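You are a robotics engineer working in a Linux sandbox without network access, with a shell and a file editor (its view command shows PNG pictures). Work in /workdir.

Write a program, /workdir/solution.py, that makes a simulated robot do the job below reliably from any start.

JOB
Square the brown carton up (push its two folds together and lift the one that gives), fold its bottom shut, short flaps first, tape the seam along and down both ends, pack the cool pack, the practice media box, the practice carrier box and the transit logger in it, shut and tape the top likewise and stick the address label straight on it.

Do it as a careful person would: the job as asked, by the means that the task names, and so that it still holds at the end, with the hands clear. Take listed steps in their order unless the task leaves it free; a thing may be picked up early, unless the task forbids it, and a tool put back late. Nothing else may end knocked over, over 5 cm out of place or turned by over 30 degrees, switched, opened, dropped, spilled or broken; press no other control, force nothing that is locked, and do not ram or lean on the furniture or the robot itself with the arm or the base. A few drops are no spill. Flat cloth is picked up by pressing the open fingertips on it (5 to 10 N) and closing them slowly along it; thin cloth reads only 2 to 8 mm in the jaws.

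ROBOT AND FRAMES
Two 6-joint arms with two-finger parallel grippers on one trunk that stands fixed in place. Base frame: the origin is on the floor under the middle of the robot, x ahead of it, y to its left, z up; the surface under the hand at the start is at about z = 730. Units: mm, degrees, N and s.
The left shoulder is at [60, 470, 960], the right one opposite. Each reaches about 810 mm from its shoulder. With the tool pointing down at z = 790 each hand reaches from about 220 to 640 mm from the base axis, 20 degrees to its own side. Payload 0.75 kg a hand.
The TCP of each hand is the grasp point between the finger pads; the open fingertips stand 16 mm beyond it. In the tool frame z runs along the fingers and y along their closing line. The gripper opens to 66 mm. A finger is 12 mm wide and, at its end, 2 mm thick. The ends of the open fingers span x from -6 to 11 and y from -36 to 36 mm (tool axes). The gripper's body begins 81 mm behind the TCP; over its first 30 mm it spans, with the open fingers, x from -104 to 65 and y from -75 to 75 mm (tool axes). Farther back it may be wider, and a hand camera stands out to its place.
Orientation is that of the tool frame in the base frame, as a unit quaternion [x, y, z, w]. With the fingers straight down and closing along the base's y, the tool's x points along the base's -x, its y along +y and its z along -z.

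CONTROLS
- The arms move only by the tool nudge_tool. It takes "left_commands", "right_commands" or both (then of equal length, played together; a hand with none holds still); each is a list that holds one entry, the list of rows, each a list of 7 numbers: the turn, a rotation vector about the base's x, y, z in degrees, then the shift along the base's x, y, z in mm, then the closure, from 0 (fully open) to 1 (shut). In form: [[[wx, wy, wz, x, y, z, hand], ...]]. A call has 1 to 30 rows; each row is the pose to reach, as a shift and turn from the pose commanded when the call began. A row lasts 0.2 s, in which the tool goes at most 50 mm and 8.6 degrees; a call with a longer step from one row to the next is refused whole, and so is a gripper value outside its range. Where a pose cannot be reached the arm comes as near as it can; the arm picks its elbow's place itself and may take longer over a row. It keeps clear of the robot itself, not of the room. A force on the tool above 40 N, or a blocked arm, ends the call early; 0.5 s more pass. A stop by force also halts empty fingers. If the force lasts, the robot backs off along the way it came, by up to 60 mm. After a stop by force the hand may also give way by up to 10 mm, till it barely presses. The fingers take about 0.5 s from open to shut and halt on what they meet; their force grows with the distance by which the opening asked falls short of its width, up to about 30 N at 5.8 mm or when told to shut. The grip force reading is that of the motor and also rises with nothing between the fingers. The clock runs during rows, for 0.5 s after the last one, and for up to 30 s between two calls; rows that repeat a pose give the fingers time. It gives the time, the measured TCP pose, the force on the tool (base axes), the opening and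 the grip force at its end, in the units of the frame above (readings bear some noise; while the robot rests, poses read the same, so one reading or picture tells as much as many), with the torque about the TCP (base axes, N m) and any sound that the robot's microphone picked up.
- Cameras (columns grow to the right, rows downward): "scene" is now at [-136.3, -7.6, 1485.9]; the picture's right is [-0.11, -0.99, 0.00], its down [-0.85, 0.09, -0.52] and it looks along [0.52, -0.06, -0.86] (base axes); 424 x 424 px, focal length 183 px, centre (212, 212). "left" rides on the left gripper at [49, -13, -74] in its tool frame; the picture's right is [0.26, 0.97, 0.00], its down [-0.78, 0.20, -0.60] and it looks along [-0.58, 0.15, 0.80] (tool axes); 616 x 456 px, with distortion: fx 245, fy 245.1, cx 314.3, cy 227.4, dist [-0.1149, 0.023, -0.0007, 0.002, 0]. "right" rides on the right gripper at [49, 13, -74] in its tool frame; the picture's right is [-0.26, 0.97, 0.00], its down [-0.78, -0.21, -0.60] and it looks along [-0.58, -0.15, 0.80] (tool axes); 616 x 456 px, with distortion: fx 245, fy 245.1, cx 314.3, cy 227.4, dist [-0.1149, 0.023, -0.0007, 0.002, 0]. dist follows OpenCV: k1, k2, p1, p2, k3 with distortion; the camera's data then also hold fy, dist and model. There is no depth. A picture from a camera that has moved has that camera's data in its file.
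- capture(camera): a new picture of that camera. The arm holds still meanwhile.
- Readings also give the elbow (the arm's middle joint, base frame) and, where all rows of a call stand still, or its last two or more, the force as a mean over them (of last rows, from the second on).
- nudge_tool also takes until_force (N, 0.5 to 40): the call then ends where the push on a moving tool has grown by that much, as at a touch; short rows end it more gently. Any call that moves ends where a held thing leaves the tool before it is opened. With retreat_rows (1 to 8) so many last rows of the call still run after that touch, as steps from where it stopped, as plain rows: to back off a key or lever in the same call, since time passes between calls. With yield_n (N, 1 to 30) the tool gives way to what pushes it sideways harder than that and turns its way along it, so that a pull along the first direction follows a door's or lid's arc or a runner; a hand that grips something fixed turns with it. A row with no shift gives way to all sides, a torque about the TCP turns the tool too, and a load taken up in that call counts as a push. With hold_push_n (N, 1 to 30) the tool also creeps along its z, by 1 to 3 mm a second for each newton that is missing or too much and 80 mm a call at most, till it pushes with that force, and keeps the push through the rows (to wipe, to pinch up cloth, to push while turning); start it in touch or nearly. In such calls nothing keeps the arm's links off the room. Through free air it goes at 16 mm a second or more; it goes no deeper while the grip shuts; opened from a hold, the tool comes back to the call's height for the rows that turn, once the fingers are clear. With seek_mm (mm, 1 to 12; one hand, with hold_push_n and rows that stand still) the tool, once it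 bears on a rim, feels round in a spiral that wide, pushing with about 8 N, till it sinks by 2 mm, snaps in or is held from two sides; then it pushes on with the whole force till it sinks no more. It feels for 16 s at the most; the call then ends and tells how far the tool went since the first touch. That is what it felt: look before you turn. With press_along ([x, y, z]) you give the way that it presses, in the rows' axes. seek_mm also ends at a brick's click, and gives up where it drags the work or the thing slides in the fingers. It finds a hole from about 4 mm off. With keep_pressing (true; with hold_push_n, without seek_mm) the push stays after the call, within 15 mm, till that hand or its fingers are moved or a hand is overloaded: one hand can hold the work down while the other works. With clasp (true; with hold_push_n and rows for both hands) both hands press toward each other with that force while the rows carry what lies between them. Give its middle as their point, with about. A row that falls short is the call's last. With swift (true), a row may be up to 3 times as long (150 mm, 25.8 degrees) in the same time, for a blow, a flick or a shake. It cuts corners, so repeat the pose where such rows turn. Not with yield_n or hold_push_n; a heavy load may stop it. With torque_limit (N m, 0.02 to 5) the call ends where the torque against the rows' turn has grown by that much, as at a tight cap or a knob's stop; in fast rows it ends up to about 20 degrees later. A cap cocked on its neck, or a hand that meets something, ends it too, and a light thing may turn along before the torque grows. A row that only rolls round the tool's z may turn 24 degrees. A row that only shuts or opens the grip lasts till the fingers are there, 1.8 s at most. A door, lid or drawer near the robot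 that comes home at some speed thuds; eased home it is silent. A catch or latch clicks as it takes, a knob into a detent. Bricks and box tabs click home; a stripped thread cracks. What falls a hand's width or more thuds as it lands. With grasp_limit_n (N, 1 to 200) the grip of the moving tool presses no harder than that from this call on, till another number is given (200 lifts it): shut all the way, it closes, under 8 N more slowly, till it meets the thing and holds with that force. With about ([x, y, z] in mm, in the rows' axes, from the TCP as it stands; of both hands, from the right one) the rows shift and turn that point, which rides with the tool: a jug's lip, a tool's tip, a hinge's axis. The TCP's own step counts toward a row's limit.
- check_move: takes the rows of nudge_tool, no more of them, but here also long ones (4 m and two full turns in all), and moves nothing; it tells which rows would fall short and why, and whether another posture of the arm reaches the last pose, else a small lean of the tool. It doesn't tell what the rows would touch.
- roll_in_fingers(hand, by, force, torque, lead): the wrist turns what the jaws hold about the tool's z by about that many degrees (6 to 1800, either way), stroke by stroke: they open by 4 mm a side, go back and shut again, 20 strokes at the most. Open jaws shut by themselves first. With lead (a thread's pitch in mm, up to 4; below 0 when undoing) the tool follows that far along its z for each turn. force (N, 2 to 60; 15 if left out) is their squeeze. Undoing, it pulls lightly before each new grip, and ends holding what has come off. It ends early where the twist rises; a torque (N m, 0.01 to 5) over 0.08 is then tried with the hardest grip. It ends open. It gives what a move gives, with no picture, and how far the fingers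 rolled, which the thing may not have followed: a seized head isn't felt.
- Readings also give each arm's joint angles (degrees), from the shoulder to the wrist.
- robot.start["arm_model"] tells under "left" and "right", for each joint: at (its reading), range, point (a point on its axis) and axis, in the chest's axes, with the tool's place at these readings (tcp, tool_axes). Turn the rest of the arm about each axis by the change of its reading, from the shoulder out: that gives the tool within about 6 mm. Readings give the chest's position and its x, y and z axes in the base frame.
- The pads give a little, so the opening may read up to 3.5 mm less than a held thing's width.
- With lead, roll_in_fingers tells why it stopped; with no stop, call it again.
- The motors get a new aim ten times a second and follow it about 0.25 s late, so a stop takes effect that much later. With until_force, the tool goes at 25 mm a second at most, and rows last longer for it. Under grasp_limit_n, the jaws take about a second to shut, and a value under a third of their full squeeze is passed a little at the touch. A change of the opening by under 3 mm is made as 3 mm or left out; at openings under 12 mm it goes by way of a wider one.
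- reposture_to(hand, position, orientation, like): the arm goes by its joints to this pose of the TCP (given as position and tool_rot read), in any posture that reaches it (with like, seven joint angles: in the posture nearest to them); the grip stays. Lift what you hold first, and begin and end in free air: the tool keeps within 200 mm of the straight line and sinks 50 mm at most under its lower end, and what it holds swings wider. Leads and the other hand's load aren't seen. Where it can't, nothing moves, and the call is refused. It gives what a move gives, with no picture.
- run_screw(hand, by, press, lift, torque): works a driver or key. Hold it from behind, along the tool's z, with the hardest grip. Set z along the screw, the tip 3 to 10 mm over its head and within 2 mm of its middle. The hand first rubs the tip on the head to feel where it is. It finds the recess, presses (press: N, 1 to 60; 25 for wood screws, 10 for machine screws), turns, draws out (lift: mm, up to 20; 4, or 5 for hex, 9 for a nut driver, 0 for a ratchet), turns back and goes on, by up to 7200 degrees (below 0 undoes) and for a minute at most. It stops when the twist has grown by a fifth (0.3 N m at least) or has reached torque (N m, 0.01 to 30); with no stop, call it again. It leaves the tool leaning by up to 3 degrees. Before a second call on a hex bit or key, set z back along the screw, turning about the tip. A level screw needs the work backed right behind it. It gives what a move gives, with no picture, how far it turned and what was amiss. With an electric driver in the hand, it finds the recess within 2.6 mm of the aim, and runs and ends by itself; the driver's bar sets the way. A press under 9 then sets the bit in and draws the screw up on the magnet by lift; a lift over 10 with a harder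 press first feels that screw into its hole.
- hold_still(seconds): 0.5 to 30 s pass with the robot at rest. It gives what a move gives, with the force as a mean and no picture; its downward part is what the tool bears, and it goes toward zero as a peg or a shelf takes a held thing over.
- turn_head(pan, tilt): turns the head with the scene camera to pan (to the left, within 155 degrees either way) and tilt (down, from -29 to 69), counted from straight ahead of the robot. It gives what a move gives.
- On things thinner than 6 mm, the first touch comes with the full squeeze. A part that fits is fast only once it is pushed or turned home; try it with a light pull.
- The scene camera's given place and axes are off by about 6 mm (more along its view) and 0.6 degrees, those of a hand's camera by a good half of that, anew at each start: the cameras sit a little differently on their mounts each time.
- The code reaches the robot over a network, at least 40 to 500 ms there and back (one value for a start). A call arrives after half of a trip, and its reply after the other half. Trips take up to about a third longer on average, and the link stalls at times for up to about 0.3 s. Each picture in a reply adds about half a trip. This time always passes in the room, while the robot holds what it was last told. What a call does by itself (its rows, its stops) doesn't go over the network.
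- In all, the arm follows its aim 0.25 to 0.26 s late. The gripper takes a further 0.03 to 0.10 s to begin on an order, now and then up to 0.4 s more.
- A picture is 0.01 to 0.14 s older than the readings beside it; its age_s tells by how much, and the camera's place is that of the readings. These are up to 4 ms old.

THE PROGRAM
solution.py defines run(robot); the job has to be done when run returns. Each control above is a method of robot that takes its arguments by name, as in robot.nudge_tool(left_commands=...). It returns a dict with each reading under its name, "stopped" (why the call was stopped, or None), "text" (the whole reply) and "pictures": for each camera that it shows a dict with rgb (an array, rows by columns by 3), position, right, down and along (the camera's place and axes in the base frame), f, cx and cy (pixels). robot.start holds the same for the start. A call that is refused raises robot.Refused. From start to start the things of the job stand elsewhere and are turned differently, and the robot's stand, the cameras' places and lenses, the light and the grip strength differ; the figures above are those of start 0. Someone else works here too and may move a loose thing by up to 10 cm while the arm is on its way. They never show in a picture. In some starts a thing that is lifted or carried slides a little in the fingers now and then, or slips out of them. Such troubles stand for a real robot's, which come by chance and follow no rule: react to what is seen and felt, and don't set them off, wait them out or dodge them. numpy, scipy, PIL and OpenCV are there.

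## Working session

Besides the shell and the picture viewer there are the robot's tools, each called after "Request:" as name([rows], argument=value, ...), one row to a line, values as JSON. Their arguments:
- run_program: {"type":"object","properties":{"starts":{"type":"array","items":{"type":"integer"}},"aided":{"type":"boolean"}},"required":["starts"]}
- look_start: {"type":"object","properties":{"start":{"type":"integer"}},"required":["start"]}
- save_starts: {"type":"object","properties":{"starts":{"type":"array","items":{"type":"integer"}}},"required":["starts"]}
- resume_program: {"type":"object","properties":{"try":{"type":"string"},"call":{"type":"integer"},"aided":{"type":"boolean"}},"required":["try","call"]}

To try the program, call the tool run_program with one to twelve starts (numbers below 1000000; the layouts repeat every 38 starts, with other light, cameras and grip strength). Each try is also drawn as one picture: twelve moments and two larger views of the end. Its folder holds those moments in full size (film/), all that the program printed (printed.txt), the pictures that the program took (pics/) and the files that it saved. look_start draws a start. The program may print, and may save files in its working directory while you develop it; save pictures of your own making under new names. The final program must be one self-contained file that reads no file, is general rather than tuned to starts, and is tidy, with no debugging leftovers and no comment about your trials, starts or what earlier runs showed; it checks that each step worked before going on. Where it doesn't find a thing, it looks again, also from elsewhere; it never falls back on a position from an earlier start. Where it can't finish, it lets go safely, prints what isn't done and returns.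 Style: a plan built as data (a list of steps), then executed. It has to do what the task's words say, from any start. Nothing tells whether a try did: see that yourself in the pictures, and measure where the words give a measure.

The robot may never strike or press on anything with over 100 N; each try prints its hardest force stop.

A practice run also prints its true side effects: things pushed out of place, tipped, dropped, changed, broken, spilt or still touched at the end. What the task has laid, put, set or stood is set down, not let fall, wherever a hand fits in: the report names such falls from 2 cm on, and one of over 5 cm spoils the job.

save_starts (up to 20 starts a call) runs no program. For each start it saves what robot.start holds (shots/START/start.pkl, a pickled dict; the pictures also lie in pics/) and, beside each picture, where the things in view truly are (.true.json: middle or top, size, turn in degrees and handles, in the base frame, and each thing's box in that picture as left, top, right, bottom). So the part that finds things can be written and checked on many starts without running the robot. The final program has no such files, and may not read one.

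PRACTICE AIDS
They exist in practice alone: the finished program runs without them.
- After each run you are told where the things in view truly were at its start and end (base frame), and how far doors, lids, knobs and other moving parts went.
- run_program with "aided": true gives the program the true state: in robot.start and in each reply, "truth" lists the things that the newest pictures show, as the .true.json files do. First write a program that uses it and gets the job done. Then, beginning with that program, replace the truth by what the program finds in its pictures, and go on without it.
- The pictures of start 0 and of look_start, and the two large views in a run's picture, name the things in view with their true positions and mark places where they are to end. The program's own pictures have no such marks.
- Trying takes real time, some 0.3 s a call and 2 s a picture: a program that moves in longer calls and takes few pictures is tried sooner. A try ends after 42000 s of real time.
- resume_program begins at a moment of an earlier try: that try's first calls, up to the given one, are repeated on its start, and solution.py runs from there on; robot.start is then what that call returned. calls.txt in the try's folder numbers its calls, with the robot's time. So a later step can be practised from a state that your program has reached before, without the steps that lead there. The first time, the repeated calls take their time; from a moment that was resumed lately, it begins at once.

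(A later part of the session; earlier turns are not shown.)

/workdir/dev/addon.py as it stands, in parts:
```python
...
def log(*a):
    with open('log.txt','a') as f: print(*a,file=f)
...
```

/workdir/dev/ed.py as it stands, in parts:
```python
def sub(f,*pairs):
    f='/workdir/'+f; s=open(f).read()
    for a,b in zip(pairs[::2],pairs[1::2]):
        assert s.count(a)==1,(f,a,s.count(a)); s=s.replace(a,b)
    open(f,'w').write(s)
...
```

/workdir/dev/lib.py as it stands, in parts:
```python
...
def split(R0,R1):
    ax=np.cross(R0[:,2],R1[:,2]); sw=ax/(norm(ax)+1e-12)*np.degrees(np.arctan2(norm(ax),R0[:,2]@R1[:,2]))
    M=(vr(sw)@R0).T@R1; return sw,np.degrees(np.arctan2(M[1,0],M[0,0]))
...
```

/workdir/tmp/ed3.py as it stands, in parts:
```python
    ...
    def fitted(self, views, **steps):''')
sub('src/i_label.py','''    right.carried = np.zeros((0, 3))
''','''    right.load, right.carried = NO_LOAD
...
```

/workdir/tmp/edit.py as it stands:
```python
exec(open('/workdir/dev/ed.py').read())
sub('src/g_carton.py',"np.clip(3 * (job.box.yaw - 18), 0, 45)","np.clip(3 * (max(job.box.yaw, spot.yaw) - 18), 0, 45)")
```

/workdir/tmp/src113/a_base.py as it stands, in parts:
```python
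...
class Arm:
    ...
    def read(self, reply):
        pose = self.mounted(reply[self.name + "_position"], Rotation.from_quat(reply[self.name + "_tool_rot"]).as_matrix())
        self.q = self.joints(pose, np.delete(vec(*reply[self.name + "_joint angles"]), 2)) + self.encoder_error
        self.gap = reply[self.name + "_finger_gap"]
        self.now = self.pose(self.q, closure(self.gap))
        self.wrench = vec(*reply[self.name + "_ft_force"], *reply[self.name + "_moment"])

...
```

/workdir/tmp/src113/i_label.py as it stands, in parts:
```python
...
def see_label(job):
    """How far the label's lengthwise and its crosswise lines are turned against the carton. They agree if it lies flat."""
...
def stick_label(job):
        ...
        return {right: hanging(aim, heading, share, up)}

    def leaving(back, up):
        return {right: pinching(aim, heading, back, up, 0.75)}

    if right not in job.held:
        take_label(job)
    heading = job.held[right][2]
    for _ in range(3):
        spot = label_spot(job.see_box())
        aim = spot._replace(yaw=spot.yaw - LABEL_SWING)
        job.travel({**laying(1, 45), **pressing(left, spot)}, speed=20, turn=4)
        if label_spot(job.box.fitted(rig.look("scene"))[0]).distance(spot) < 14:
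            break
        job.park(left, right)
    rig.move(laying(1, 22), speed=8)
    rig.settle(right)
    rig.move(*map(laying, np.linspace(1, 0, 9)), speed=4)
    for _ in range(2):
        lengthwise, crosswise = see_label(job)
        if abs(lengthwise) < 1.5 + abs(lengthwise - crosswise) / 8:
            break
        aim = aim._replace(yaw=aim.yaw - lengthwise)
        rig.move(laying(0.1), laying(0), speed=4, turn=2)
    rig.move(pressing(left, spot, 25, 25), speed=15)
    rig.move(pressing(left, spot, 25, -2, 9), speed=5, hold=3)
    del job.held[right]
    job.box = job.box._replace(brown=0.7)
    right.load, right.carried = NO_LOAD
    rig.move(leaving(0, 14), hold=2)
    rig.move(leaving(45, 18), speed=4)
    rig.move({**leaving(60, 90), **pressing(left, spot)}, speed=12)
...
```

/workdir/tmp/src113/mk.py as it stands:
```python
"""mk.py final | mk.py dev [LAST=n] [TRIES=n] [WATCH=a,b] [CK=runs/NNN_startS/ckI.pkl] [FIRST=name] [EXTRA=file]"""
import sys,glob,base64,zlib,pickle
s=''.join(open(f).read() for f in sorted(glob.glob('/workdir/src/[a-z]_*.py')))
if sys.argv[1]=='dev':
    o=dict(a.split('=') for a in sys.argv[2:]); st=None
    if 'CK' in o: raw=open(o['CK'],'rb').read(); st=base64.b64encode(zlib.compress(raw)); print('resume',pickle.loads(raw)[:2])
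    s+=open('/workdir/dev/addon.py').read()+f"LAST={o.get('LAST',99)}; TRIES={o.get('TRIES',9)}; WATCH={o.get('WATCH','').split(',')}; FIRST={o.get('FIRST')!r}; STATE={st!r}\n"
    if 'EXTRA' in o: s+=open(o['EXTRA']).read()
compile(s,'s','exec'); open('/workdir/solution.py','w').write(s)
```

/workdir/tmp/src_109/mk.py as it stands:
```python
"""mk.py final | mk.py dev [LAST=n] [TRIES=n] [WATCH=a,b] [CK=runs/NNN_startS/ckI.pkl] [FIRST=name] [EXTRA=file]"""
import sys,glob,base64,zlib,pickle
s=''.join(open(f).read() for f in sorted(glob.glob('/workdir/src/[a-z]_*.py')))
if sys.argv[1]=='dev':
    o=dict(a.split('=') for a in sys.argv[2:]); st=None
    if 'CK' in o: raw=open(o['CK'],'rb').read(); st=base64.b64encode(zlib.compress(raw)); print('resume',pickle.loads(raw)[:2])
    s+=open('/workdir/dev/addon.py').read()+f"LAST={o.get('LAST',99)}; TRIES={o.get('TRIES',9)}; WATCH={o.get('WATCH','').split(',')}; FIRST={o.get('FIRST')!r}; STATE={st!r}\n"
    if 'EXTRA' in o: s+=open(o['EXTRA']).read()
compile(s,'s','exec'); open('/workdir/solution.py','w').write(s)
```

```bash
cd /workdir && cat > dev/lb.py <<'E'
import re,glob,sys
import numpy as np
R=[]
for f in sorted(sum([glob.glob(f'/workdir/runs/{r}_start*/log.txt') for r in sys.argv[1:]],[])):
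    T=open(f).read()
    m=re.findall(r'  label \[(\S+), (\S+)\]\n   true \[(.*?)\] (\S+) (\S+)',T)
    if len(m)>2:
        print(f.split('/')[3][:3],f.split('/')[3][9:],' | '.join(f'{a},{b} T{t}/{k[:-2]}' for a,b,p,t,k in m),m[-1][2]); R.append([float(m[-3][0]),float(m[-3][1]),float(m[-3][3]),float(m[-2][3]),float(m[-1][3]),(float(m[-2][0])+float(m[-2][1]))/2])
R=np.array(R); print(R.mean(0).round(1),R.std(0).round(1),(R[:,3]-R[:,2]).std().round(1))
M=np.c_[np.ones(len(R)),R[:,0],R[:,1]-R[:,0]]; c=np.linalg.lstsq(M,R[:,3],rcond=None)[0]; print(c.round(2),(M@c-R[:,3]).std())
E
python3 dev/lb.py 109 113 114
```

```text
109 115 0.5,10.5 T0.8/9 | 0.5,0.5 T0.8/0 | -0.5,-0.5 T-0.2/0 -2 5 0
109 118 0.5,3.5 T1.1/4 | 0.5,1.5 T1.1/0 | -0.5,0.5 T0.6/0 -7 2 0
109 119 -2.5,5.5 T-2.5/7 | -0.5,7.5 T-0.5/8 | -0.5,-0.5 T-0.5/0 | -0.5,0.5 T-0.2/0 0 6 0
109 120 0.5,8.5 T0.3/7 | -0.5,0.5 T-0.7/0 | -0.5,0.5 T-0.7/0 -4 2 0
109 122 -0.5,-0.5 T-0.4/2 | -1.5,-0.5 T-1.4/0 | 0.5,0.5 T-0.4/0 2 -3 0
109 128 2.5,3.5 T2.8/5 | 0.5,0.5 T0.8/4 | 0.5,0.5 T0.8/0 | -0.5,-1.5 T-1.2/0 -8 0 0
109 56 0.5,0.5 T1.2/4 | 0.5,1.5 T1.2/0 | 0.5,1.5 T1.0/0 1 1 0
109 76 -0.5,6.5 T-1.3/7 | -1.5,-1.5 T-1.3/0 | -1.5,-0.5 T-1.8/0 3 1 0
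109 86 1.5,1.5 T1.3/3 | -0.5,-0.5 T-0.7/3 | -0.5,-0.5 T-0.7/0 | -1.5,-1.5 T-1.4/0 6 -2 0
109 88 0.5,9.5 T1.2/8 | 0.5,0.5 T0.2/0 | 0.5,0.5 T-0.8/0 3 6 0
113 119 -0.5,8.5 T-0.6/8 | 0.5,-0.5 T-0.6/0 | -1.5,-0.5 T-1.4/0 3 5 0
113 122 0.5,8.5 T0.7/8 | 0.5,0.5 T0.7/0 | 0.5,0.5 T0.7/0 5 0 0
113 155 0.5,3.5 T0.3/4 | -0.5,0.5 T0.3/0 | 1.5,1.5 T1.3/0 -10 6 0
113 159 1.5,5.5 T2.5/5 | 1.5,3.5 T1.5/0 | 0.5,1.5 T0.2/0 1 6 0
113 161 3.5,4.5 T3.9/6 | 0.5,2.5 T0.9/6 | -0.5,1.5 T0.9/0 | 1.5,1.5 T1.6/0 4 1 0
113 163 1.5,11.5 T1.6/10 | -0.5,0.5 T-0.4/0 | -0.5,0.5 T-0.4/0 2 3 0
113 165 0.5,10.5 T0.4/9 | -0.5,0.5 T0.4/0 | 0.5,1.5 T1.2/0 -3 -2 0
113 167 0.5,8.5 T0.8/7 | -0.5,0.5 T-0.2/0 | -0.5,0.5 T-0.4/0 -6 3 0
113 168 2.5,12.5 T2.8/10 | 1.5,2.5 T2.8/0 | 0.5,1.5 T2.1/0 -3 9 0
113 56 0.5,11.5 T1.9/11 | -0.5,-0.5 T-0.1/0 | -2.5,-2.5 T-1.6/0 -2 4 0
113 95 0.5,9.5 T1.7/9 | -0.5,0.5 T-0.3/0 | 1.5,1.5 T1.7/0 2 5 0
114 152 -0.5,6.5 T-0.1/6 | -0.5,-0.5 T-1.1/0 | 0.5,-0.5 T-0.5/0 -4 3 0
114 153 2.5,14.5 T2.9/11 | 2.5,3.5 T2.9/0 | 2.5,3.5 T3.2/0 1 3 0
114 154 2.5,9.5 T3.9/8 | 0.5,7.5 T0.9/7 | -0.5,-0.5 T-0.1/0 | -1.5,-0.5 T-1.1/0 -7 2 0
114 156 3.5,12.5 T4.3/9 | -0.5,10.5 T0.3/11 | -0.5,0.5 T-0.7/0 | -0.5,0.5 T-1.2/0 -8 5 0
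114 157 -2.5,9.5 T-2.9/12 | -6.5,-5.5 T-5.9/0 | -1.5,-4.5 T-4.6/0 1 3 0
114 160 0.5,8.5 T0.4/8 | -0.5,0.5 T-0.6/0 | -0.5,0.5 T-0.1/0 0 3 0
114 162 0.5,11.5 T0.1/12 | -1.5,-0.5 T-0.9/0 | -1.5,-0.5 T-1.2/0 3 7 0
114 167 4.5,-8.5 T6.3/15 | 1.5,2.5 T3.3/7 | 3.5,3.5 T3.3/0 | 1.5,1.5 T1.5/0 0 5 0
114 168 6.5,18.5 T6.6/11 | -0.5,9.5 T-0.4/11 | -1.5,-0.5 T-1.4/0 | -0.5,-0.5 T-1.4/0 0 10 0
114 169 0.5,0.5 T0.2/3 | 0.5,0.5 T0.2/0 | -0.5,-0.5 T-0.2/0 -9 3 0
114 170 1.5,11.5 T1.2/10 | -0.5,-0.5 T-0.8/0 | 0.5,0.5 T-0.8/0 0 0 0
[ 0.4  7.2  0.7 -0.  -0.2  0.1] [0.9 4.1 1.2 1.6 1.4 1.6] 0.8
[ 0.17  1.41 -0.11] 0.7429850804185387
```

```bash
cd /workdir && python3 - <<'E'
exec(open('dev/ed.py').read())
sub('src/i_label.py',"""    for _ in range(2):
        lengthwise, crosswise = see_label(job)
        if abs(lengthwise) < 1.5 + abs(lengthwise - crosswise) / 8:
            break
        aim = aim._replace(yaw=aim.yaw - lengthwise)
""","""    for _ in range(3):
        lengthwise, crosswise = see_label(job)
        askew = lengthwise + (lengthwise - crosswise) / 12
        if abs(askew) < 1.5:
            break
        aim = aim._replace(yaw=aim.yaw - askew)
""")
E
python3 src/mk.py dev TRIES=5
```

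```text
(no output)
```

Request:
run_program(starts=[119,153,169,56,122,190,194,199,201,207], aided=true)

```text
start 119: the program ran to its end; ended at 1084 s after 737 calls; force stops 0; side effects: none; picture: runs/117_start119/film.png
truly, at the start (base frame, mm): brown carton middle [395.0, 20.0, 732.0], turned -128.0 degrees; cool pack middle [336.0, 263.0, 742.0], turned 77.0 degrees; brown carton inside top [360.0, 47.0, 808.0], turned -128.0 degrees; practice media box middle [299.0, 378.0, 749.0], turned -179.0 degrees; practice carrier box middle [446.0, 400.0, 743.0], turned 143.0 degrees; transit logger middle [549.0, 200.0, 739.0], turned 53.0 degrees; address label middle [340.0, -515.0, 806.0], turned -71.0 degrees; brown carton back wall middle [304.0, -99.0, 741.0], turned to 178.0 degrees (shut 90.0, open 0.0); brown carton left wall middle [417.0, 47.0, 738.0], turned to 2.0 degrees (shut 90.0, open 0.0); brown carton back bottom flap middle [233.0, -45.0, 741.0], turned to 0.0 degrees (shut 90.0, open 0.0); brown carton back top flap middle [374.0, -153.0, 741.0], turned to 0.0 degrees (shut 90.0, open 0.0); brown carton front bottom flap middle [325.0, 74.0, 732.0], turned to 0.0 degrees (shut 90.0, open 0.0); brown carton front top flap middle [466.0, -35.0, 732.0], turned to 0.0 degrees (shut 90.0, open 0.0); brown carton left bottom flap middle [349.0, 99.0, 738.0], turned to 0.0 degrees (shut 90.0, open 0.0); brown carton left top flap middle [484.0, -4.0, 738.0], turned to 0.0 degrees (shut 90.0, open 0.0); blue tape gun middle [441.0, -334.0, 759.0], turned 3.0 degrees
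truly, at the end (base frame, mm): brown carton middle [497.0, -85.0, 782.0], turned -68.0 degrees; practice carrier box middle [403.0, 455.0, 743.0], turned 143.0 degrees; address label middle [417.0, -115.0, 835.0], turned 20.0 degrees; label feeder middle [365.0, -506.0, 767.0], turned -71.0 degrees; blue tape gun middle [446.0, -338.0, 759.0], turned 2.0 degrees; brown carton right top flap middle [453.0, -183.0, 829.0], turned to 89.9 degrees (shut 90.0, open 0.0); brown carton right wall middle [467.0, -219.0, 782.0], turned to 89.2 degrees (shut 90.0, open 0.0); brown carton back top flap middle [390.0, -130.0, 833.0], turned to 90.2 degrees (shut 90.0, open 0.0); brown carton back wall middle [355.0, -144.0, 782.0], turned to 90.8 degrees (shut 90.0, open 0.0); brown carton front top flap middle [461.0, -99.0, 833.0], turned to 90.2 degrees (shut 90.0, open 0.0); brown carton left wall middle [385.0, -11.0, 782.0], turned to 89.2 degrees (shut 90.0, open 0.0); brown carton left top flap middle [399.0, -46.0, 829.0], turned to 89.9 degrees (shut 90.0, open 0.0)
truly, parts that move: brown carton back wall turns from 90 (shut) to 0 (open) degrees: 178 at the start, 45 to 178 on the way, 90.8 at the end; brown carton left wall turns from 90 (shut) to 0 (open) degrees: 2 at the start, 2 to 135 on the way, 89.2 at the end; brown carton back bottom flap turns from 90 (shut) to 0 (open) degrees: 0 at the start, 0 to 90.3 on the way, 90 at the end; brown carton back top flap turns from 90 (shut) to 0 (open) degrees: 0 at the start, -32 to 90.3 on the way, 90.2 at the end; brown carton front bottom flap turns from 90 (shut) to 0 (open) degrees: 0 at the start, 0 to 90.3 on the way, 90 at the end; brown carton front top flap turns from 90 (shut) to 0 (open) degrees: 0 at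 the start, -100 to 90.3 on the way, 90.2 at the end; brown carton left bottom flap turns from 90 (shut) to 0 (open) degrees: 0 at the start, 0 to 108.5 on the way, 89.7 at the end; brown carton left top flap turns from 90 (shut) to 0 (open) degrees: 0 at the start, 0 to 108.4 on the way, 89.9 at the end
pack the practice carrier box: something is in the hands' way

start 153: the program ran to its end; ended at 1505 s after 783 calls; force stops 0; side effects: none; picture: runs/117_start153/film.png
truly, at the start (base frame, mm): brown carton middle [344.0, 5.0, 732.0], turned -74.0 degrees; cool pack middle [331.0, 243.0, 742.0], turned 36.0 degrees; brown carton inside top [301.0, -8.0, 808.0], turned -74.0 degrees; practice media box middle [375.0, 427.0, 749.0], turned 167.0 degrees; practice carrier box middle [465.0, 217.0, 743.0], turned 173.0 degrees; transit logger middle [586.0, 330.0, 739.0], turned -126.0 degrees; address label middle [384.0, -530.0, 806.0], turned -83.0 degrees; brown carton back wall middle [386.0, -139.0, 741.0], turned to 178.0 degrees (shut 90.0, open 0.0); brown carton back bottom flap middle [301.0, -164.0, 741.0], turned to 0.0 degrees (shut 90.0, open 0.0); brown carton left wall middle [334.0, 39.0, 738.0], turned to 2.0 degrees (shut 90.0, open 0.0); brown carton front bottom flap middle [259.0, -20.0, 732.0], turned to 0.0 degrees (shut 90.0, open 0.0); brown carton back top flap middle [472.0, -114.0, 741.0], turned to 0.0 degrees (shut 90.0, open 0.0); brown carton left bottom flap middle [253.0, 15.0, 738.0], turned to 0.0 degrees (shut 90.0, open 0.0); brown carton front top flap middle [429.0, 30.0, 732.0], turned to 0.0 degrees (shut 90.0, open 0.0); brown carton left top flap middle [416.0, 63.0, 738.0], turned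 to 0.0 degrees (shut 90.0, open 0.0); blue tape gun middle [426.0, -329.0, 759.0], turned 20.0 degrees
truly, at the end (base frame, mm): brown carton middle [499.0, -80.0, 782.0], turned -68.0 degrees; address label middle [420.0, -114.0, 835.0], turned 22.0 degrees; label feeder middle [410.0, -527.0, 767.0], turned -83.0 degrees; blue tape gun middle [435.0, -331.0, 759.0], turned 20.0 degrees; brown carton right top flap middle [456.0, -179.0, 829.0], turned to 89.9 degrees (shut 90.0, open 0.0); brown carton right wall middle [471.0, -215.0, 782.0], turned to 88.8 degrees (shut 90.0, open 0.0); brown carton back top flap middle [394.0, -127.0, 833.0], turned to 90.2 degrees (shut 90.0, open 0.0); brown carton back wall middle [358.0, -142.0, 782.0], turned to 91.2 degrees (shut 90.0, open 0.0); brown carton front top flap middle [464.0, -95.0, 833.0], turned to 90.2 degrees (shut 90.0, open 0.0); brown carton left wall middle [386.0, -8.0, 782.0], turned to 88.8 degrees (shut 90.0, open 0.0); brown carton left top flap middle [402.0, -43.0, 829.0], turned to 89.9 degrees (shut 90.0, open 0.0)
truly, parts that move: brown carton back wall turns from 90 (shut) to 0 (open) degrees: 178 at the start, 45 to 178 on the way, 91.2 at the end; brown carton back bottom flap turns from 90 (shut) to 0 (open) degrees: 0 at the start, 0 to 90.3 on the way, 90 at the end; brown carton left wall turns from 90 (shut) to 0 (open) degrees: 2 at the start, 2 to 135 on the way, 88.8 at the end; brown carton front bottom flap turns from 90 (shut) to 0 (open) degrees: 0 at the start, 0 to 90.3 on the way, 90 at the end; brown carton back top flap turns from 90 (shut) to 0 (open) degrees: 0 at the start, -30.6 to 90.3 on the way, 90.2 at the end; brown carton left bottom flap turns from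 90 (shut) to 0 (open) degrees: 0 at the start, 0 to 108.4 on the way, 89.7 at the end; brown carton front top flap turns from 90 (shut) to 0 (open) degrees: 0 at the start, -40.8 to 90.3 on the way, 90.2 at the end; brown carton left top flap turns from 90 (shut) to 0 (open) degrees: 0 at the start, 0 to 109.4 on the way, 89.9 at the end

start 169: the program ran to its end; ended at 1589 s after 993 calls; force stops 0; side effects: none; picture: runs/117_start169/film.png
truly, at the start (base frame, mm): brown carton middle [389.0, -73.0, 732.0], turned -81.0 degrees; cool pack middle [428.0, 172.0, 742.0], turned 39.0 degrees; brown carton inside top [345.0, -80.0, 808.0], turned -81.0 degrees; practice media box middle [403.0, 315.0, 749.0], turned 99.0 degrees; practice carrier box middle [548.0, 163.0, 743.0], turned 98.0 degrees; transit logger middle [291.0, 179.0, 739.0], turned -119.0 degrees; address label middle [357.0, -603.0, 806.0], turned -87.0 degrees; brown carton back wall middle [412.0, -221.0, 741.0], turned to 178.0 degrees (shut 90.0, open 0.0); brown carton back top flap middle [500.0, -207.0, 741.0], turned to 0.0 degrees (shut 90.0, open 0.0); brown carton back bottom flap middle [324.0, -235.0, 741.0], turned to 0.0 degrees (shut 90.0, open 0.0); blue tape gun middle [491.0, -424.0, 759.0], turned 5.0 degrees; brown carton front top flap middle [477.0, -59.0, 732.0], turned to 0.0 degrees (shut 90.0, open 0.0); brown carton left wall middle [383.0, -38.0, 738.0], turned to 2.0 degrees (shut 90.0, open 0.0); brown carton front bottom flap middle [301.0, -87.0, 732.0], turned to 0.0 degrees (shut 90.0, open 0.0); brown carton left top flap middle [467.0, -25.0, 738.0], turned to 0.0 degrees (shut 90.0, open 0.0); brown carton left bottom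 flap middle [299.0, -52.0, 738.0], turned to 0.0 degrees (shut 90.0, open 0.0)
truly, at the end (base frame, mm): brown carton middle [499.0, -79.0, 782.0], turned -66.0 degrees; address label middle [422.0, -121.0, 835.0], turned 23.0 degrees; label feeder middle [383.0, -602.0, 767.0], turned -87.0 degrees; blue tape gun middle [494.0, -427.0, 759.0], turned 6.0 degrees; brown carton right top flap middle [459.0, -178.0, 829.0], turned to 89.9 degrees (shut 90.0, open 0.0); brown carton right wall middle [474.0, -213.0, 782.0], turned to 89.5 degrees (shut 90.0, open 0.0); brown carton back top flap middle [394.0, -127.0, 833.0], turned to 90.3 degrees (shut 90.0, open 0.0); brown carton back wall middle [359.0, -142.0, 782.0], turned to 90.5 degrees (shut 90.0, open 0.0); brown carton front top flap middle [464.0, -95.0, 833.0], turned to 90.2 degrees (shut 90.0, open 0.0); brown carton left wall middle [384.0, -8.0, 782.0], turned to 89.5 degrees (shut 90.0, open 0.0); brown carton left top flap middle [400.0, -43.0, 829.0], turned to 89.9 degrees (shut 90.0, open 0.0)
truly, parts that move: brown carton back wall turns from 90 (shut) to 0 (open) degrees: 178 at the start, 45 to 178 on the way, 90.5 at the end; brown carton back top flap turns from 90 (shut) to 0 (open) degrees: 0 at the start, -30 to 90.3 on the way, 90.3 at the end; brown carton back bottom flap turns from 90 (shut) to 0 (open) degrees: 0 at the start, 0 to 90.4 on the way, 90 at the end; brown carton front top flap turns from 90 (shut) to 0 (open) degrees: 0 at the start, -42 to 90.3 on the way, 90.2 at the end; brown carton left wall turns from 90 (shut) to 0 (open) degrees: 2 at the start, 2 to 135 on the way, 89.5 at the end; brown carton front bottom flap turns from 90 (shut) to 0 (open) degrees: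 0 at the start, 0 to 90.3 on the way, 90 at the end; brown carton left top flap turns from 90 (shut) to 0 (open) degrees: 0 at the start, 0 to 109 on the way, 89.9 at the end; brown carton left bottom flap turns from 90 (shut) to 0 (open) degrees: 0 at the start, 0 to 108.2 on the way, 89.7 at the end
tape the bottom: no tape comes off the gun
letting go: a pose was out of reach

start 56: the program ran to its end; ended at 1010 s after 694 calls; force stops 0; side effects: none; picture: runs/117_start56/film.png
truly, at the start (base frame, mm): brown carton middle [442.0, 77.0, 732.0], turned -99.0 degrees; cool pack middle [413.0, 399.0, 742.0], turned -87.0 degrees; brown carton inside top [398.0, 84.0, 808.0], turned -99.0 degrees; practice media box middle [492.0, 517.0, 749.0], turned -47.0 degrees; practice carrier box middle [490.0, 285.0, 743.0], turned 168.0 degrees; transit logger middle [301.0, 316.0, 739.0], turned -87.0 degrees; address label middle [411.0, -482.0, 806.0], turned -98.0 degrees; brown carton back bottom flap middle [332.0, -57.0, 741.0], turned to 0.0 degrees (shut 90.0, open 0.0); brown carton back wall middle [419.0, -71.0, 741.0], turned to 178.0 degrees (shut 90.0, open 0.0); brown carton front bottom flap middle [355.0, 91.0, 732.0], turned to 0.0 degrees (shut 90.0, open 0.0); brown carton left bottom flap middle [364.0, 125.0, 738.0], turned to 0.0 degrees (shut 90.0, open 0.0); brown carton left wall middle [448.0, 112.0, 738.0], turned to 2.0 degrees (shut 90.0, open 0.0); brown carton left top flap middle [532.0, 99.0, 738.0], turned to 0.0 degrees (shut 90.0, open 0.0); brown carton back top flap middle [507.0, -84.0, 741.0], turned to 0.0 degrees (shut 90.0, open 0.0); brown carton front top flap middle [530.0, 64.0, 732.0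], turned to 0.0 degrees (shut 90.0, open 0.0); carton leaflet middle [770.0, 123.0, 863.0], turned -94.0 degrees
truly, at the end (base frame, mm): brown carton middle [498.0, -88.0, 782.0], turned -71.0 degrees; address label middle [416.0, -119.0, 835.0], turned 19.0 degrees; label feeder middle [436.0, -486.0, 767.0], turned -97.0 degrees; blue tape gun middle [457.0, -322.0, 759.0], turned -6.0 degrees; brown carton right top flap middle [450.0, -183.0, 829.0], turned to 90.0 degrees (shut 90.0, open 0.0); brown carton right wall middle [462.0, -219.0, 782.0], turned to 89.5 degrees (shut 90.0, open 0.0); brown carton back top flap middle [389.0, -127.0, 833.0], turned to 90.3 degrees (shut 90.0, open 0.0); brown carton back wall middle [353.0, -140.0, 782.0], turned to 90.5 degrees (shut 90.0, open 0.0); brown carton front top flap middle [462.0, -100.0, 833.0], turned to 90.3 degrees (shut 90.0, open 0.0); brown carton left wall middle [388.0, -8.0, 782.0], turned to 89.5 degrees (shut 90.0, open 0.0)
truly, parts that move: brown carton back bottom flap turns from 90 (shut) to 0 (open) degrees: 0 at the start, 0 to 90.3 on the way, 90 at the end; brown carton back wall turns from 90 (shut) to 0 (open) degrees: 178 at the start, 45 to 178 on the way, 90.5 at the end; brown carton front bottom flap turns from 90 (shut) to 0 (open) degrees: 0 at the start, 0 to 90.3 on the way, 90 at the end; brown carton left bottom flap turns from 90 (shut) to 0 (open) degrees: 0 at the start, 0 to 108.4 on the way, 89.7 at the end; brown carton left wall turns from 90 (shut) to 0 (open) degrees: 2 at the start, 2 to 135 on the way, 89.5 at the end; brown carton left top flap turns from 90 (shut) to 0 (open) degrees: 0 at the start, 0 to 108.6 on the way, 90 at the end; brown carton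 back top flap turns from 90 (shut) to 0 (open) degrees: 0 at the start, -31.3 to 90.3 on the way, 90.3 at the end; brown carton front top flap turns from 90 (shut) to 0 (open) degrees: 0 at the start, -43.7 to 90.4 on the way, 90.3 at the end

start 122: the program ran to its end; ended at 1710 s after 984 calls; force stops 0; side effects: none; picture: runs/117_start122/film.png
truly, at the start (base frame, mm): cool pack middle [427.0, 391.0, 742.0], turned 11.0 degrees; brown carton inside top [247.0, 26.0, 808.0], turned -81.0 degrees; practice media box middle [261.0, 434.0, 749.0], turned 133.0 degrees; practice carrier box middle [345.0, 239.0, 743.0], turned 42.0 degrees; transit logger middle [484.0, 134.0, 739.0], turned -47.0 degrees; address label middle [268.0, -507.0, 806.0], turned -110.0 degrees; brown carton back top flap middle [403.0, -101.0, 741.0], turned to 0.0 degrees (shut 90.0, open 0.0); brown carton back wall middle [315.0, -115.0, 741.0], turned to 178.0 degrees (shut 90.0, open 0.0); brown carton front top flap middle [379.0, 47.0, 732.0], turned to 0.0 degrees (shut 90.0, open 0.0); brown carton left top flap middle [369.0, 81.0, 738.0], turned to 0.0 degrees (shut 90.0, open 0.0); brown carton left wall middle [286.0, 67.0, 738.0], turned to 2.0 degrees (shut 90.0, open 0.0); brown carton back bottom flap middle [228.0, -129.0, 741.0], turned to 0.0 degrees (shut 90.0, open 0.0); brown carton left bottom flap middle [202.0, 54.0, 738.0], turned to 0.0 degrees (shut 90.0, open 0.0); blue tape gun middle [436.0, -337.0, 759.0], turned 1.0 degrees; carton leaflet middle [737.0, 43.0, 863.0], turned -82.0 degrees
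truly, at the end (base frame, mm): brown carton middle [489.0, -92.0, 782.0], turned -71.0 degrees; address label middle [406.0, -116.0, 835.0], turned 18.0 degrees; label feeder middle [292.0, -516.0, 767.0], turned -110.0 degrees; blue tape gun middle [442.0, -338.0, 759.0], turned 2.0 degrees; brown carton right top flap middle [441.0, -188.0, 829.0], turned to 90.0 degrees (shut 90.0, open 0.0); brown carton right wall middle [453.0, -224.0, 782.0], turned to 89.6 degrees (shut 90.0, open 0.0); brown carton back top flap middle [380.0, -131.0, 833.0], turned to 90.3 degrees (shut 90.0, open 0.0); brown carton back wall middle [344.0, -144.0, 782.0], turned to 90.4 degrees (shut 90.0, open 0.0); brown carton front top flap middle [453.0, -105.0, 833.0], turned to 90.3 degrees (shut 90.0, open 0.0); brown carton left wall middle [380.0, -12.0, 782.0], turned to 89.6 degrees (shut 90.0, open 0.0); brown carton left top flap middle [392.0, -48.0, 829.0], turned to 90.0 degrees (shut 90.0, open 0.0)
truly, parts that move: brown carton back top flap turns from 90 (shut) to 0 (open) degrees: 0 at the start, -31.5 to 90.3 on the way, 90.3 at the end; brown carton back wall turns from 90 (shut) to 0 (open) degrees: 178 at the start, 45 to 178 on the way, 90.4 at the end; brown carton front top flap turns from 90 (shut) to 0 (open) degrees: 0 at the start, -42.6 to 90.3 on the way, 90.3 at the end; brown carton left top flap turns from 90 (shut) to 0 (open) degrees: 0 at the start, 0 to 109.1 on the way, 90 at the end; brown carton left wall turns from 90 (shut) to 0 (open) degrees: 2 at the start, 2 to 135 on the way, 89.6 at the end; brown carton back bottom flap turns from 90 (shut) to 0 (open) degrees: 0 at the start, 0 to 90.3 on the way, 90 at the end; brown carton left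 bottom flap turns from 90 (shut) to 0 (open) degrees: 0 at the start, 0 to 108.5 on the way, 89.7 at the end; brown carton front bottom flap turns from 90 (shut) to 0 (open) degrees: 0 at the start, 0 to 90.3 on the way, 90 at the end
tape the bottom: no tape comes off the gun
pack the transit logger: stopped in row 5 (left hand): the held thing left the tool

start 190: the program ran to its end; ended at 789 s after 579 calls; force stops 0; side effects: course logger was dropped, not set down; transit logger was let fall 9 cm into its place; picture: runs/117_start190/film.png
truly, at the start (base frame, mm): cool pack middle [496.0, 266.0, 742.0], turned -81.0 degrees; brown carton inside top [454.0, 56.0, 808.0], turned -122.0 degrees; practice media box middle [362.0, 320.0, 749.0], turned 135.0 degrees; practice carrier box middle [357.0, 445.0, 743.0], turned -161.0 degrees; transit logger middle [515.0, 377.0, 739.0], turned 26.0 degrees; address label middle [343.0, -519.0, 806.0], turned -62.0 degrees; brown carton left bottom flap middle [439.0, 107.0, 738.0], turned to 0.0 degrees (shut 90.0, open 0.0); brown carton back bottom flap middle [337.0, -47.0, 741.0], turned to 0.0 degrees (shut 90.0, open 0.0); brown carton front bottom flap middle [417.0, 79.0, 732.0], turned to 0.0 degrees (shut 90.0, open 0.0); brown carton back wall middle [412.0, -95.0, 741.0], turned to 178.0 degrees (shut 90.0, open 0.0); brown carton left wall middle [511.0, 61.0, 738.0], turned to 2.0 degrees (shut 90.0, open 0.0); brown carton back top flap middle [487.0, -142.0, 741.0], turned to 0.0 degrees (shut 90.0, open 0.0); brown carton front top flap middle [567.0, -16.0, 732.0], turned to 0.0 degrees (shut 90.0, open 0.0); brown carton left top flap middle [583.0, 16.0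, 738.0], turned to 0.0 degrees (shut 90.0, open 0.0); carton leaflet middle [777.0, 63.0, 863.0], turned -96.0 degrees; blue tape gun middle [487.0, -341.0, 759.0], turned 5.0 degrees
truly, at the end (base frame, mm): brown carton middle [435.0, 21.0, 782.0], turned -86.0 degrees; practice media box middle [362.0, -43.0, 756.0], turned 95.0 degrees; practice carrier box middle [355.0, 61.0, 774.0], turned 94.0 degrees; transit logger middle [693.0, 408.0, 739.0], turned -157.0 degrees; address label middle [343.0, -519.0, 806.0], turned -62.0 degrees; brown carton right top flap middle [367.0, -99.0, 867.0], turned to 0.1 degrees (shut 90.0, open 0.0); brown carton left top flap middle [350.0, 123.0, 867.0], turned to 0.7 degrees (shut 90.0, open 0.0); brown carton right wall middle [367.0, -99.0, 782.0], turned to 87.4 degrees (shut 90.0, open 0.0); brown carton left wall middle [350.0, 124.0, 782.0], turned to 87.4 degrees (shut 90.0, open 0.0); brown carton right bottom flap middle [362.0, -61.0, 736.0], turned to 89.9 degrees (shut 90.0, open 0.0); brown carton left bottom flap middle [354.0, 86.0, 736.0], turned to 89.9 degrees (shut 90.0, open 0.0); brown carton back top flap middle [274.0, 3.0, 870.0], turned to -11.9 degrees (shut 90.0, open 0.0); brown carton front top flap middle [447.0, 22.0, 869.0], turned to -18.0 degrees (shut 90.0, open 0.0); brown carton back wall middle [282.0, 3.0, 782.0], turned to 92.6 degrees (shut 90.0, open 0.0); blue tape gun middle [496.0, -341.0, 759.0], turned 4.0 degrees; brown carton front bottom flap middle [397.0, 19.0, 732.0], turned to 90.1 degrees (shut 90.0, open 0.0)
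truly, parts that move: brown carton left bottom flap turns from 90 (shut) to 0 (open) degrees: 0 at the start, -0.1 to 108.1 on the way, 89.9 at the end; brown carton back bottom flap turns from 90 (shut) to 0 (open) degrees: 0 at the start, 0 to 90.3 on the way, 90.2 at the end; brown carton front bottom flap turns from 90 (shut) to 0 (open) degrees: 0 at the start, 0 to 90.3 on the way, 90.1 at the end; brown carton back wall turns from 90 (shut) to 0 (open) degrees: 178 at the start, 45 to 178 on the way, 92.6 at the end; brown carton left wall turns from 90 (shut) to 0 (open) degrees: 2 at the start, 2 to 135 on the way, 87.4 at the end; brown carton back top flap turns from 90 (shut) to 0 (open) degrees: 0 at the start, -30.7 to 2.7 on the way, -11.9 at the end; brown carton front top flap turns from 90 (shut) to 0 (open) degrees: 0 at the start, -41.7 to 1.3 on the way, -18 at the end; brown carton left top flap turns from 90 (shut) to 0 (open) degrees: 0 at the start, 0 to 0.7 on the way, 0.7 at the end
pack the practice media box: stopped in row 5 (left hand): the held thing left the tool
pack the transit logger: stopped in row 6 (left hand): the held thing left the tool
pack the transit logger: the transit logger is not to be seen
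pack the transit logger: the transit logger is not to be seen
pack the transit logger: the transit logger is not to be seen
pack the transit logger: the transit logger is not to be seen
GAVE UP at 13

start 194: the program ran to its end; ended at 1030 s after 734 calls; force stops 0; side effects: none; picture: runs/117_start194/film.png
truly, at the start (base frame, mm): brown carton middle [361.0, -67.0, 732.0], turned -65.0 degrees; cool pack middle [531.0, 209.0, 742.0], turned 166.0 degrees; brown carton inside top [320.0, -85.0, 808.0], turned -65.0 degrees; practice media box middle [310.0, 238.0, 749.0], turned -97.0 degrees; practice carrier box middle [313.0, 119.0, 743.0], turned -5.0 degrees; transit logger middle [442.0, 319.0, 739.0], turned 2.0 degrees; address label middle [398.0, -625.0, 806.0], turned -56.0 degrees; brown carton back wall middle [423.0, -203.0, 741.0], turned to 178.0 degrees (shut 90.0, open 0.0); brown carton back top flap middle [504.0, -166.0, 741.0], turned to 0.0 degrees (shut 90.0, open 0.0); brown carton back bottom flap middle [343.0, -240.0, 741.0], turned to 0.0 degrees (shut 90.0, open 0.0); blue tape gun middle [455.0, -434.0, 759.0], turned 0.0 degrees; brown carton front top flap middle [442.0, -30.0, 732.0], turned to 0.0 degrees (shut 90.0, open 0.0); brown carton front bottom flap middle [280.0, -104.0, 732.0], turned to 0.0 degrees (shut 90.0, open 0.0); brown carton left wall middle [346.0, -35.0, 738.0], turned to 2.0 degrees (shut 90.0, open 0.0); carton leaflet middle [736.0, -174.0, 863.0], turned -89.0 degrees; brown carton left top flap middle [423.0, 1.0, 738.0], turned to 0.0 degrees (shut 90.0, open 0.0)
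truly, at the end (base frame, mm): brown carton middle [487.0, -74.0, 782.0], turned -67.0 degrees; address label middle [407.0, -114.0, 835.0], turned 23.0 degrees; blue tape gun middle [457.0, -437.0, 759.0], turned 0.0 degrees; label feeder middle [420.0, -610.0, 767.0], turned -56.0 degrees; brown carton right top flap middle [446.0, -175.0, 829.0], turned to 89.9 degrees (shut 90.0, open 0.0); brown carton right wall middle [462.0, -210.0, 782.0], turned to 87.8 degrees (shut 90.0, open 0.0); brown carton back top flap middle [384.0, -125.0, 833.0], turned to 90.3 degrees (shut 90.0, open 0.0); brown carton back wall middle [349.0, -140.0, 782.0], turned to 92.2 degrees (shut 90.0, open 0.0); brown carton front top flap middle [452.0, -89.0, 833.0], turned to 90.2 degrees (shut 90.0, open 0.0); brown carton left wall middle [374.0, -4.0, 782.0], turned to 87.8 degrees (shut 90.0, open 0.0); brown carton left top flap middle [390.0, -39.0, 829.0], turned to 89.9 degrees (shut 90.0, open 0.0)
truly, parts that move: brown carton back wall turns from 90 (shut) to 0 (open) degrees: 178 at the start, 45 to 178 on the way, 92.2 at the end; brown carton back top flap turns from 90 (shut) to 0 (open) degrees: 0 at the start, -29.6 to 90.3 on the way, 90.3 at the end; brown carton back bottom flap turns from 90 (shut) to 0 (open) degrees: 0 at the start, 0 to 90.3 on the way, 90 at the end; brown carton front top flap turns from 90 (shut) to 0 (open) degrees: 0 at the start, -42.5 to 90.3 on the way, 90.2 at the end; brown carton front bottom flap turns from 90 (shut) to 0 (open) degrees: 0 at the start, 0 to 90.3 on the way, 90 at the end; brown carton left wall turns from 90 (shut) to 0 (open) degrees: 2 at the start, 2 to 135 on the way, 87.8 at the end; brown carton left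 top flap turns from 90 (shut) to 0 (open) degrees: 0 at the start, 0 to 109.8 on the way, 89.9 at the end; brown carton left bottom flap turns from 90 (shut) to 0 (open) degrees: 0 at the start, 0 to 109 on the way, 89.7 at the end

start 199: the program ran to its end; ended at 704 s after 501 calls; force stops 0; side effects: course media was dropped, not set down; practice media box was let fall 9 cm into its place; picture: runs/117_start199/film.png
truly, at the start (base frame, mm): brown carton middle [435.0, -31.0, 732.0], turned -120.0 degrees; cool pack middle [320.0, 210.0, 742.0], turned -83.0 degrees; brown carton inside top [396.0, -8.0, 808.0], turned -120.0 degrees; practice media box middle [487.0, 405.0, 749.0], turned -81.0 degrees; practice carrier box middle [431.0, 213.0, 743.0], turned -57.0 degrees; transit logger middle [633.0, 275.0, 739.0], turned -65.0 degrees; address label middle [419.0, -577.0, 806.0], turned -114.0 degrees; brown carton back wall middle [360.0, -160.0, 741.0], turned to 178.0 degrees (shut 90.0, open 0.0); brown carton back top flap middle [437.0, -205.0, 741.0], turned to 0.0 degrees (shut 90.0, open 0.0); brown carton back bottom flap middle [283.0, -116.0, 741.0], turned to 0.0 degrees (shut 90.0, open 0.0); brown carton front top flap middle [512.0, -75.0, 732.0], turned to 0.0 degrees (shut 90.0, open 0.0); brown carton left wall middle [453.0, 0.0, 738.0], turned to 2.0 degrees (shut 90.0, open 0.0); brown carton front bottom flap middle [358.0, 14.0, 732.0], turned to 0.0 degrees (shut 90.0, open 0.0); brown carton left top flap middle [526.0, -43.0, 738.0], turned to 0.0 degrees (shut 90.0, open 0.0); brown carton left bottom flap middle [379.0, 42.0, 738.0], turned to 0.0 degrees (shut 90.0, open 0.0); blue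 tape gun middle [473.0, -366.0, 759.0], turned 24.0 degrees
truly, at the end (base frame, mm): brown carton middle [431.0, 6.0, 782.0], turned -85.0 degrees; cool pack middle [352.0, 48.0, 749.0], turned -85.0 degrees; practice media box middle [445.0, 262.0, 757.0], turned 6.0 degrees; practice carrier box middle [344.0, 381.0, 743.0], turned 0.0 degrees; transit logger middle [633.0, 275.0, 739.0], turned -65.0 degrees; address label middle [419.0, -577.0, 806.0], turned -114.0 degrees; brown carton left top flap middle [346.0, 108.0, 867.0], turned to 0.0 degrees (shut 90.0, open 0.0); brown carton right top flap middle [364.0, -115.0, 867.0], turned to -0.0 degrees (shut 90.0, open 0.0); brown carton left wall middle [346.0, 108.0, 782.0], turned to 87.5 degrees (shut 90.0, open 0.0); brown carton right wall middle [364.0, -115.0, 782.0], turned to 87.5 degrees (shut 90.0, open 0.0); brown carton left bottom flap middle [351.0, 70.0, 736.0], turned to 89.9 degrees (shut 90.0, open 0.0); brown carton right bottom flap middle [360.0, -77.0, 736.0], turned to 89.9 degrees (shut 90.0, open 0.0); brown carton front top flap middle [443.0, 7.0, 869.0], turned to -17.7 degrees (shut 90.0, open 0.0); brown carton back top flap middle [271.0, -13.0, 870.0], turned to -12.0 degrees (shut 90.0, open 0.0); blue tape gun middle [475.0, -368.0, 759.0], turned 24.0 degrees; brown carton back wall middle [279.0, -13.0, 782.0], turned to 92.5 degrees (shut 90.0, open 0.0)
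truly, parts that move: brown carton back wall turns from 90 (shut) to 0 (open) degrees: 178 at the start, 45 to 178 on the way, 92.5 at the end; brown carton back top flap turns from 90 (shut) to 0 (open) degrees: 0 at the start, -30.7 to 3.1 on the way, -12 at the end; brown carton back bottom flap turns from 90 (shut) to 0 (open) degrees: 0 at the start, 0 to 90.3 on the way, 90.2 at the end; brown carton front top flap turns from 90 (shut) to 0 (open) degrees: 0 at the start, -41.1 to 2.8 on the way, -17.7 at the end; brown carton left wall turns from 90 (shut) to 0 (open) degrees: 2 at the start, 2 to 135 on the way, 87.5 at the end; brown carton front bottom flap turns from 90 (shut) to 0 (open) degrees: 0 at the start, 0 to 90.3 on the way, 90.2 at the end; brown carton left top flap turns from 90 (shut) to 0 (open) degrees: 0 at the start, 0 to 0 on the way, 0 at the end; brown carton left bottom flap turns from 90 (shut) to 0 (open) degrees: 0 at the start, 0 to 108.4 on the way, 89.9 at the end
pack the practice media box: stopped in row 7 (left hand): the held thing left the tool
pack the practice media box: the practice media box is not to be seen
pack the practice media box: the practice media box is not to be seen
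pack the practice media box: the practice media box is not to be seen
pack the practice media box: the practice media box is not to be seen
GAVE UP at 11

start 201: the program ran to its end; ended at 952 s after 548 calls; force stops 0; side effects: none; picture: runs/117_start201/film.png
truly, at the start (base frame, mm): brown carton middle [478.0, 42.0, 732.0], turned -100.0 degrees; cool pack middle [552.0, 251.0, 742.0], turned -129.0 degrees; brown carton inside top [434.0, 50.0, 808.0], turned -100.0 degrees; practice media box middle [282.0, 371.0, 749.0], turned 99.0 degrees; practice carrier box middle [327.0, 278.0, 743.0], turned -9.0 degrees; transit logger middle [401.0, 369.0, 739.0], turned -120.0 degrees; address label middle [375.0, -485.0, 806.0], turned -90.0 degrees; brown carton back bottom flap middle [364.0, -90.0, 741.0], turned to 0.0 degrees (shut 90.0, open 0.0); brown carton front bottom flap middle [391.0, 57.0, 732.0], turned to 0.0 degrees (shut 90.0, open 0.0); brown carton left bottom flap middle [401.0, 91.0, 738.0], turned to 0.0 degrees (shut 90.0, open 0.0); brown carton back wall middle [452.0, -106.0, 741.0], turned to 178.0 degrees (shut 90.0, open 0.0); brown carton left wall middle [484.0, 76.0, 738.0], turned to 2.0 degrees (shut 90.0, open 0.0); brown carton back top flap middle [539.0, -121.0, 741.0], turned to 0.0 degrees (shut 90.0, open 0.0); brown carton front top flap middle [565.0, 26.0, 732.0], turned to 0.0 degrees (shut 90.0, open 0.0); brown carton left top flap middle [568.0, 61.0, 738.0], turned to 0.0 degrees (shut 90.0, open 0.0); blue tape gun middle [444.0, -341.0, 759.0], turned 10.0 degrees
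truly, at the end (base frame, mm): brown carton middle [389.0, -167.0, 856.0], turned -54.0 degrees; cool pack middle [558.0, 260.0, 742.0], turned -130.0 degrees; brown carton inside top [451.0, -122.0, 901.0], turned -54.0 degrees; practice media box middle [571.0, 368.0, 749.0], turned 0.0 degrees; practice carrier box middle [450.0, 282.0, 743.0], turned 89.0 degrees; transit logger middle [401.0, 369.0, 739.0], turned -120.0 degrees; address label middle [375.0, -485.0, 806.0], turned -90.0 degrees; brown carton right bottom flap middle [496.0, -183.0, 903.0], turned to 90.0 degrees (shut 90.0, open 0.0); brown carton right wall middle [518.0, -214.0, 856.0], turned to 88.5 degrees (shut 90.0, open 0.0); brown carton left wall middle [387.0, -33.0, 856.0], turned to 88.5 degrees (shut 90.0, open 0.0); brown carton left bottom flap middle [408.0, -64.0, 903.0], turned to 90.0 degrees (shut 90.0, open 0.0); brown carton front bottom flap middle [420.0, -144.0, 907.0], turned to 90.1 degrees (shut 90.0, open 0.0); brown carton back bottom flap middle [485.0, -102.0, 907.0], turned to 90.3 degrees (shut 90.0, open 0.0); brown carton right top flap middle [517.0, -214.0, 772.0], turned to -0.0 degrees (shut 90.0, open 0.0); brown carton left top flap middle [387.0, -33.0, 772.0], turned to 1.2 degrees (shut 90.0, open 0.0); blue tape gun middle [447.0, -345.0, 759.0], turned 9.0 degrees
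truly, parts that move: brown carton back bottom flap turns from 90 (shut) to 0 (open) degrees: 0 at the start, 0 to 90.3 on the way, 90.3 at the end; brown carton front bottom flap turns from 90 (shut) to 0 (open) degrees: 0 at the start, 0 to 90.3 on the way, 90.1 at the end; brown carton left bottom flap turns from 90 (shut) to 0 (open) degrees: 0 at the start, 0 to 108.6 on the way, 90 at the end; brown carton back wall turns from 90 (shut) to 0 (open) degrees: 178 at the start, 45 to 178 on the way, 91.5 at the end; brown carton left wall turns from 90 (shut) to 0 (open) degrees: 2 at the start, 2 to 135 on the way, 88.5 at the end; brown carton back top flap turns from 90 (shut) to 0 (open) degrees: 0 at the start, -1.2 to 2.5 on the way, 0 at the end; brown carton front top flap turns from 90 (shut) to 0 (open) degrees: 0 at the start, -1.9 to 2.8 on the way, -0.1 at the end; brown carton left top flap turns from 90 (shut) to 0 (open) degrees: 0 at the start, 0 to 1.3 on the way, 1.2 at the end
open the flat carton: stopped in row 5 (left hand): the held thing left the tool
tape the bottom: the tape has gaps
tape the bottom: things keep moving
tape the bottom: things keep moving
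tape the bottom: something is in the hands' way
tape the bottom: things keep moving
GAVE UP at 7

start 207: the program ran to its end; ended at 1234 s after 785 calls; force stops 0; side effects: none; picture: runs/117_start207/film.png
truly, at the start (base frame, mm): brown carton middle [389.0, -73.0, 732.0], turned -81.0 degrees; cool pack middle [428.0, 172.0, 742.0], turned 39.0 degrees; brown carton inside top [345.0, -80.0, 808.0], turned -81.0 degrees; practice media box middle [403.0, 315.0, 749.0], turned 99.0 degrees; practice carrier box middle [548.0, 163.0, 743.0], turned 98.0 degrees; transit logger middle [291.0, 179.0, 739.0], turned -119.0 degrees; address label middle [357.0, -603.0, 806.0], turned -87.0 degrees; brown carton back wall middle [412.0, -221.0, 741.0], turned to 178.0 degrees (shut 90.0, open 0.0); brown carton back bottom flap middle [324.0, -235.0, 741.0], turned to 0.0 degrees (shut 90.0, open 0.0); brown carton left wall middle [383.0, -38.0, 738.0], turned to 2.0 degrees (shut 90.0, open 0.0); brown carton left bottom flap middle [299.0, -52.0, 738.0], turned to 0.0 degrees (shut 90.0, open 0.0); brown carton back top flap middle [500.0, -207.0, 741.0], turned to 0.0 degrees (shut 90.0, open 0.0); brown carton left top flap middle [467.0, -25.0, 738.0], turned to 0.0 degrees (shut 90.0, open 0.0); brown carton front bottom flap middle [301.0, -87.0, 732.0], turned to 0.0 degrees (shut 90.0, open 0.0); brown carton front top flap middle [477.0, -59.0, 732.0], turned to 0.0 degrees (shut 90.0, open 0.0); blue tape gun middle [491.0, -424.0, 759.0], turned 5.0 degrees
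truly, at the end (base frame, mm): brown carton middle [497.0, -83.0, 782.0], turned -66.0 degrees; address label middle [417.0, -119.0, 835.0], turned 26.0 degrees; label feeder middle [383.0, -602.0, 767.0], turned -87.0 degrees; blue tape gun middle [494.0, -423.0, 759.0], turned 4.0 degrees; brown carton right top flap middle [457.0, -181.0, 829.0], turned to 89.9 degrees (shut 90.0, open 0.0); brown carton right wall middle [473.0, -216.0, 782.0], turned to 89.8 degrees (shut 90.0, open 0.0); brown carton back top flap middle [392.0, -130.0, 833.0], turned to 90.3 degrees (shut 90.0, open 0.0); brown carton back wall middle [357.0, -146.0, 782.0], turned to 90.2 degrees (shut 90.0, open 0.0); brown carton front top flap middle [462.0, -98.0, 833.0], turned to 90.2 degrees (shut 90.0, open 0.0); brown carton left wall middle [381.0, -12.0, 782.0], turned to 89.8 degrees (shut 90.0, open 0.0); brown carton left top flap middle [397.0, -47.0, 829.0], turned to 89.9 degrees (shut 90.0, open 0.0)
truly, parts that move: brown carton back wall turns from 90 (shut) to 0 (open) degrees: 178 at the start, 45 to 178 on the way, 90.2 at the end; brown carton back bottom flap turns from 90 (shut) to 0 (open) degrees: 0 at the start, 0 to 90.3 on the way, 90 at the end; brown carton left wall turns from 90 (shut) to 0 (open) degrees: 2 at the start, 2 to 135 on the way, 89.8 at the end; brown carton left bottom flap turns from 90 (shut) to 0 (open) degrees: 0 at the start, 0 to 108.5 on the way, 89.7 at the end; brown carton back top flap turns from 90 (shut) to 0 (open) degrees: 0 at the start, -32.3 to 90.3 on the way, 90.3 at the end; brown carton left top flap turns from 90 (shut) to 0 (open) degrees: 0 at the start, 0 to 108.9 on the way, 89.9 at the end; brown carton front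 bottom flap turns from 90 (shut) to 0 (open) degrees: 0 at the start, 0 to 90.3 on the way, 90 at the end; brown carton front top flap turns from 90 (shut) to 0 (open) degrees: 0 at the start, -43.3 to 90.3 on the way, 90.2 at the end
pack the practice media box: stopped in row 5 (left hand): the held thing left the tool
```

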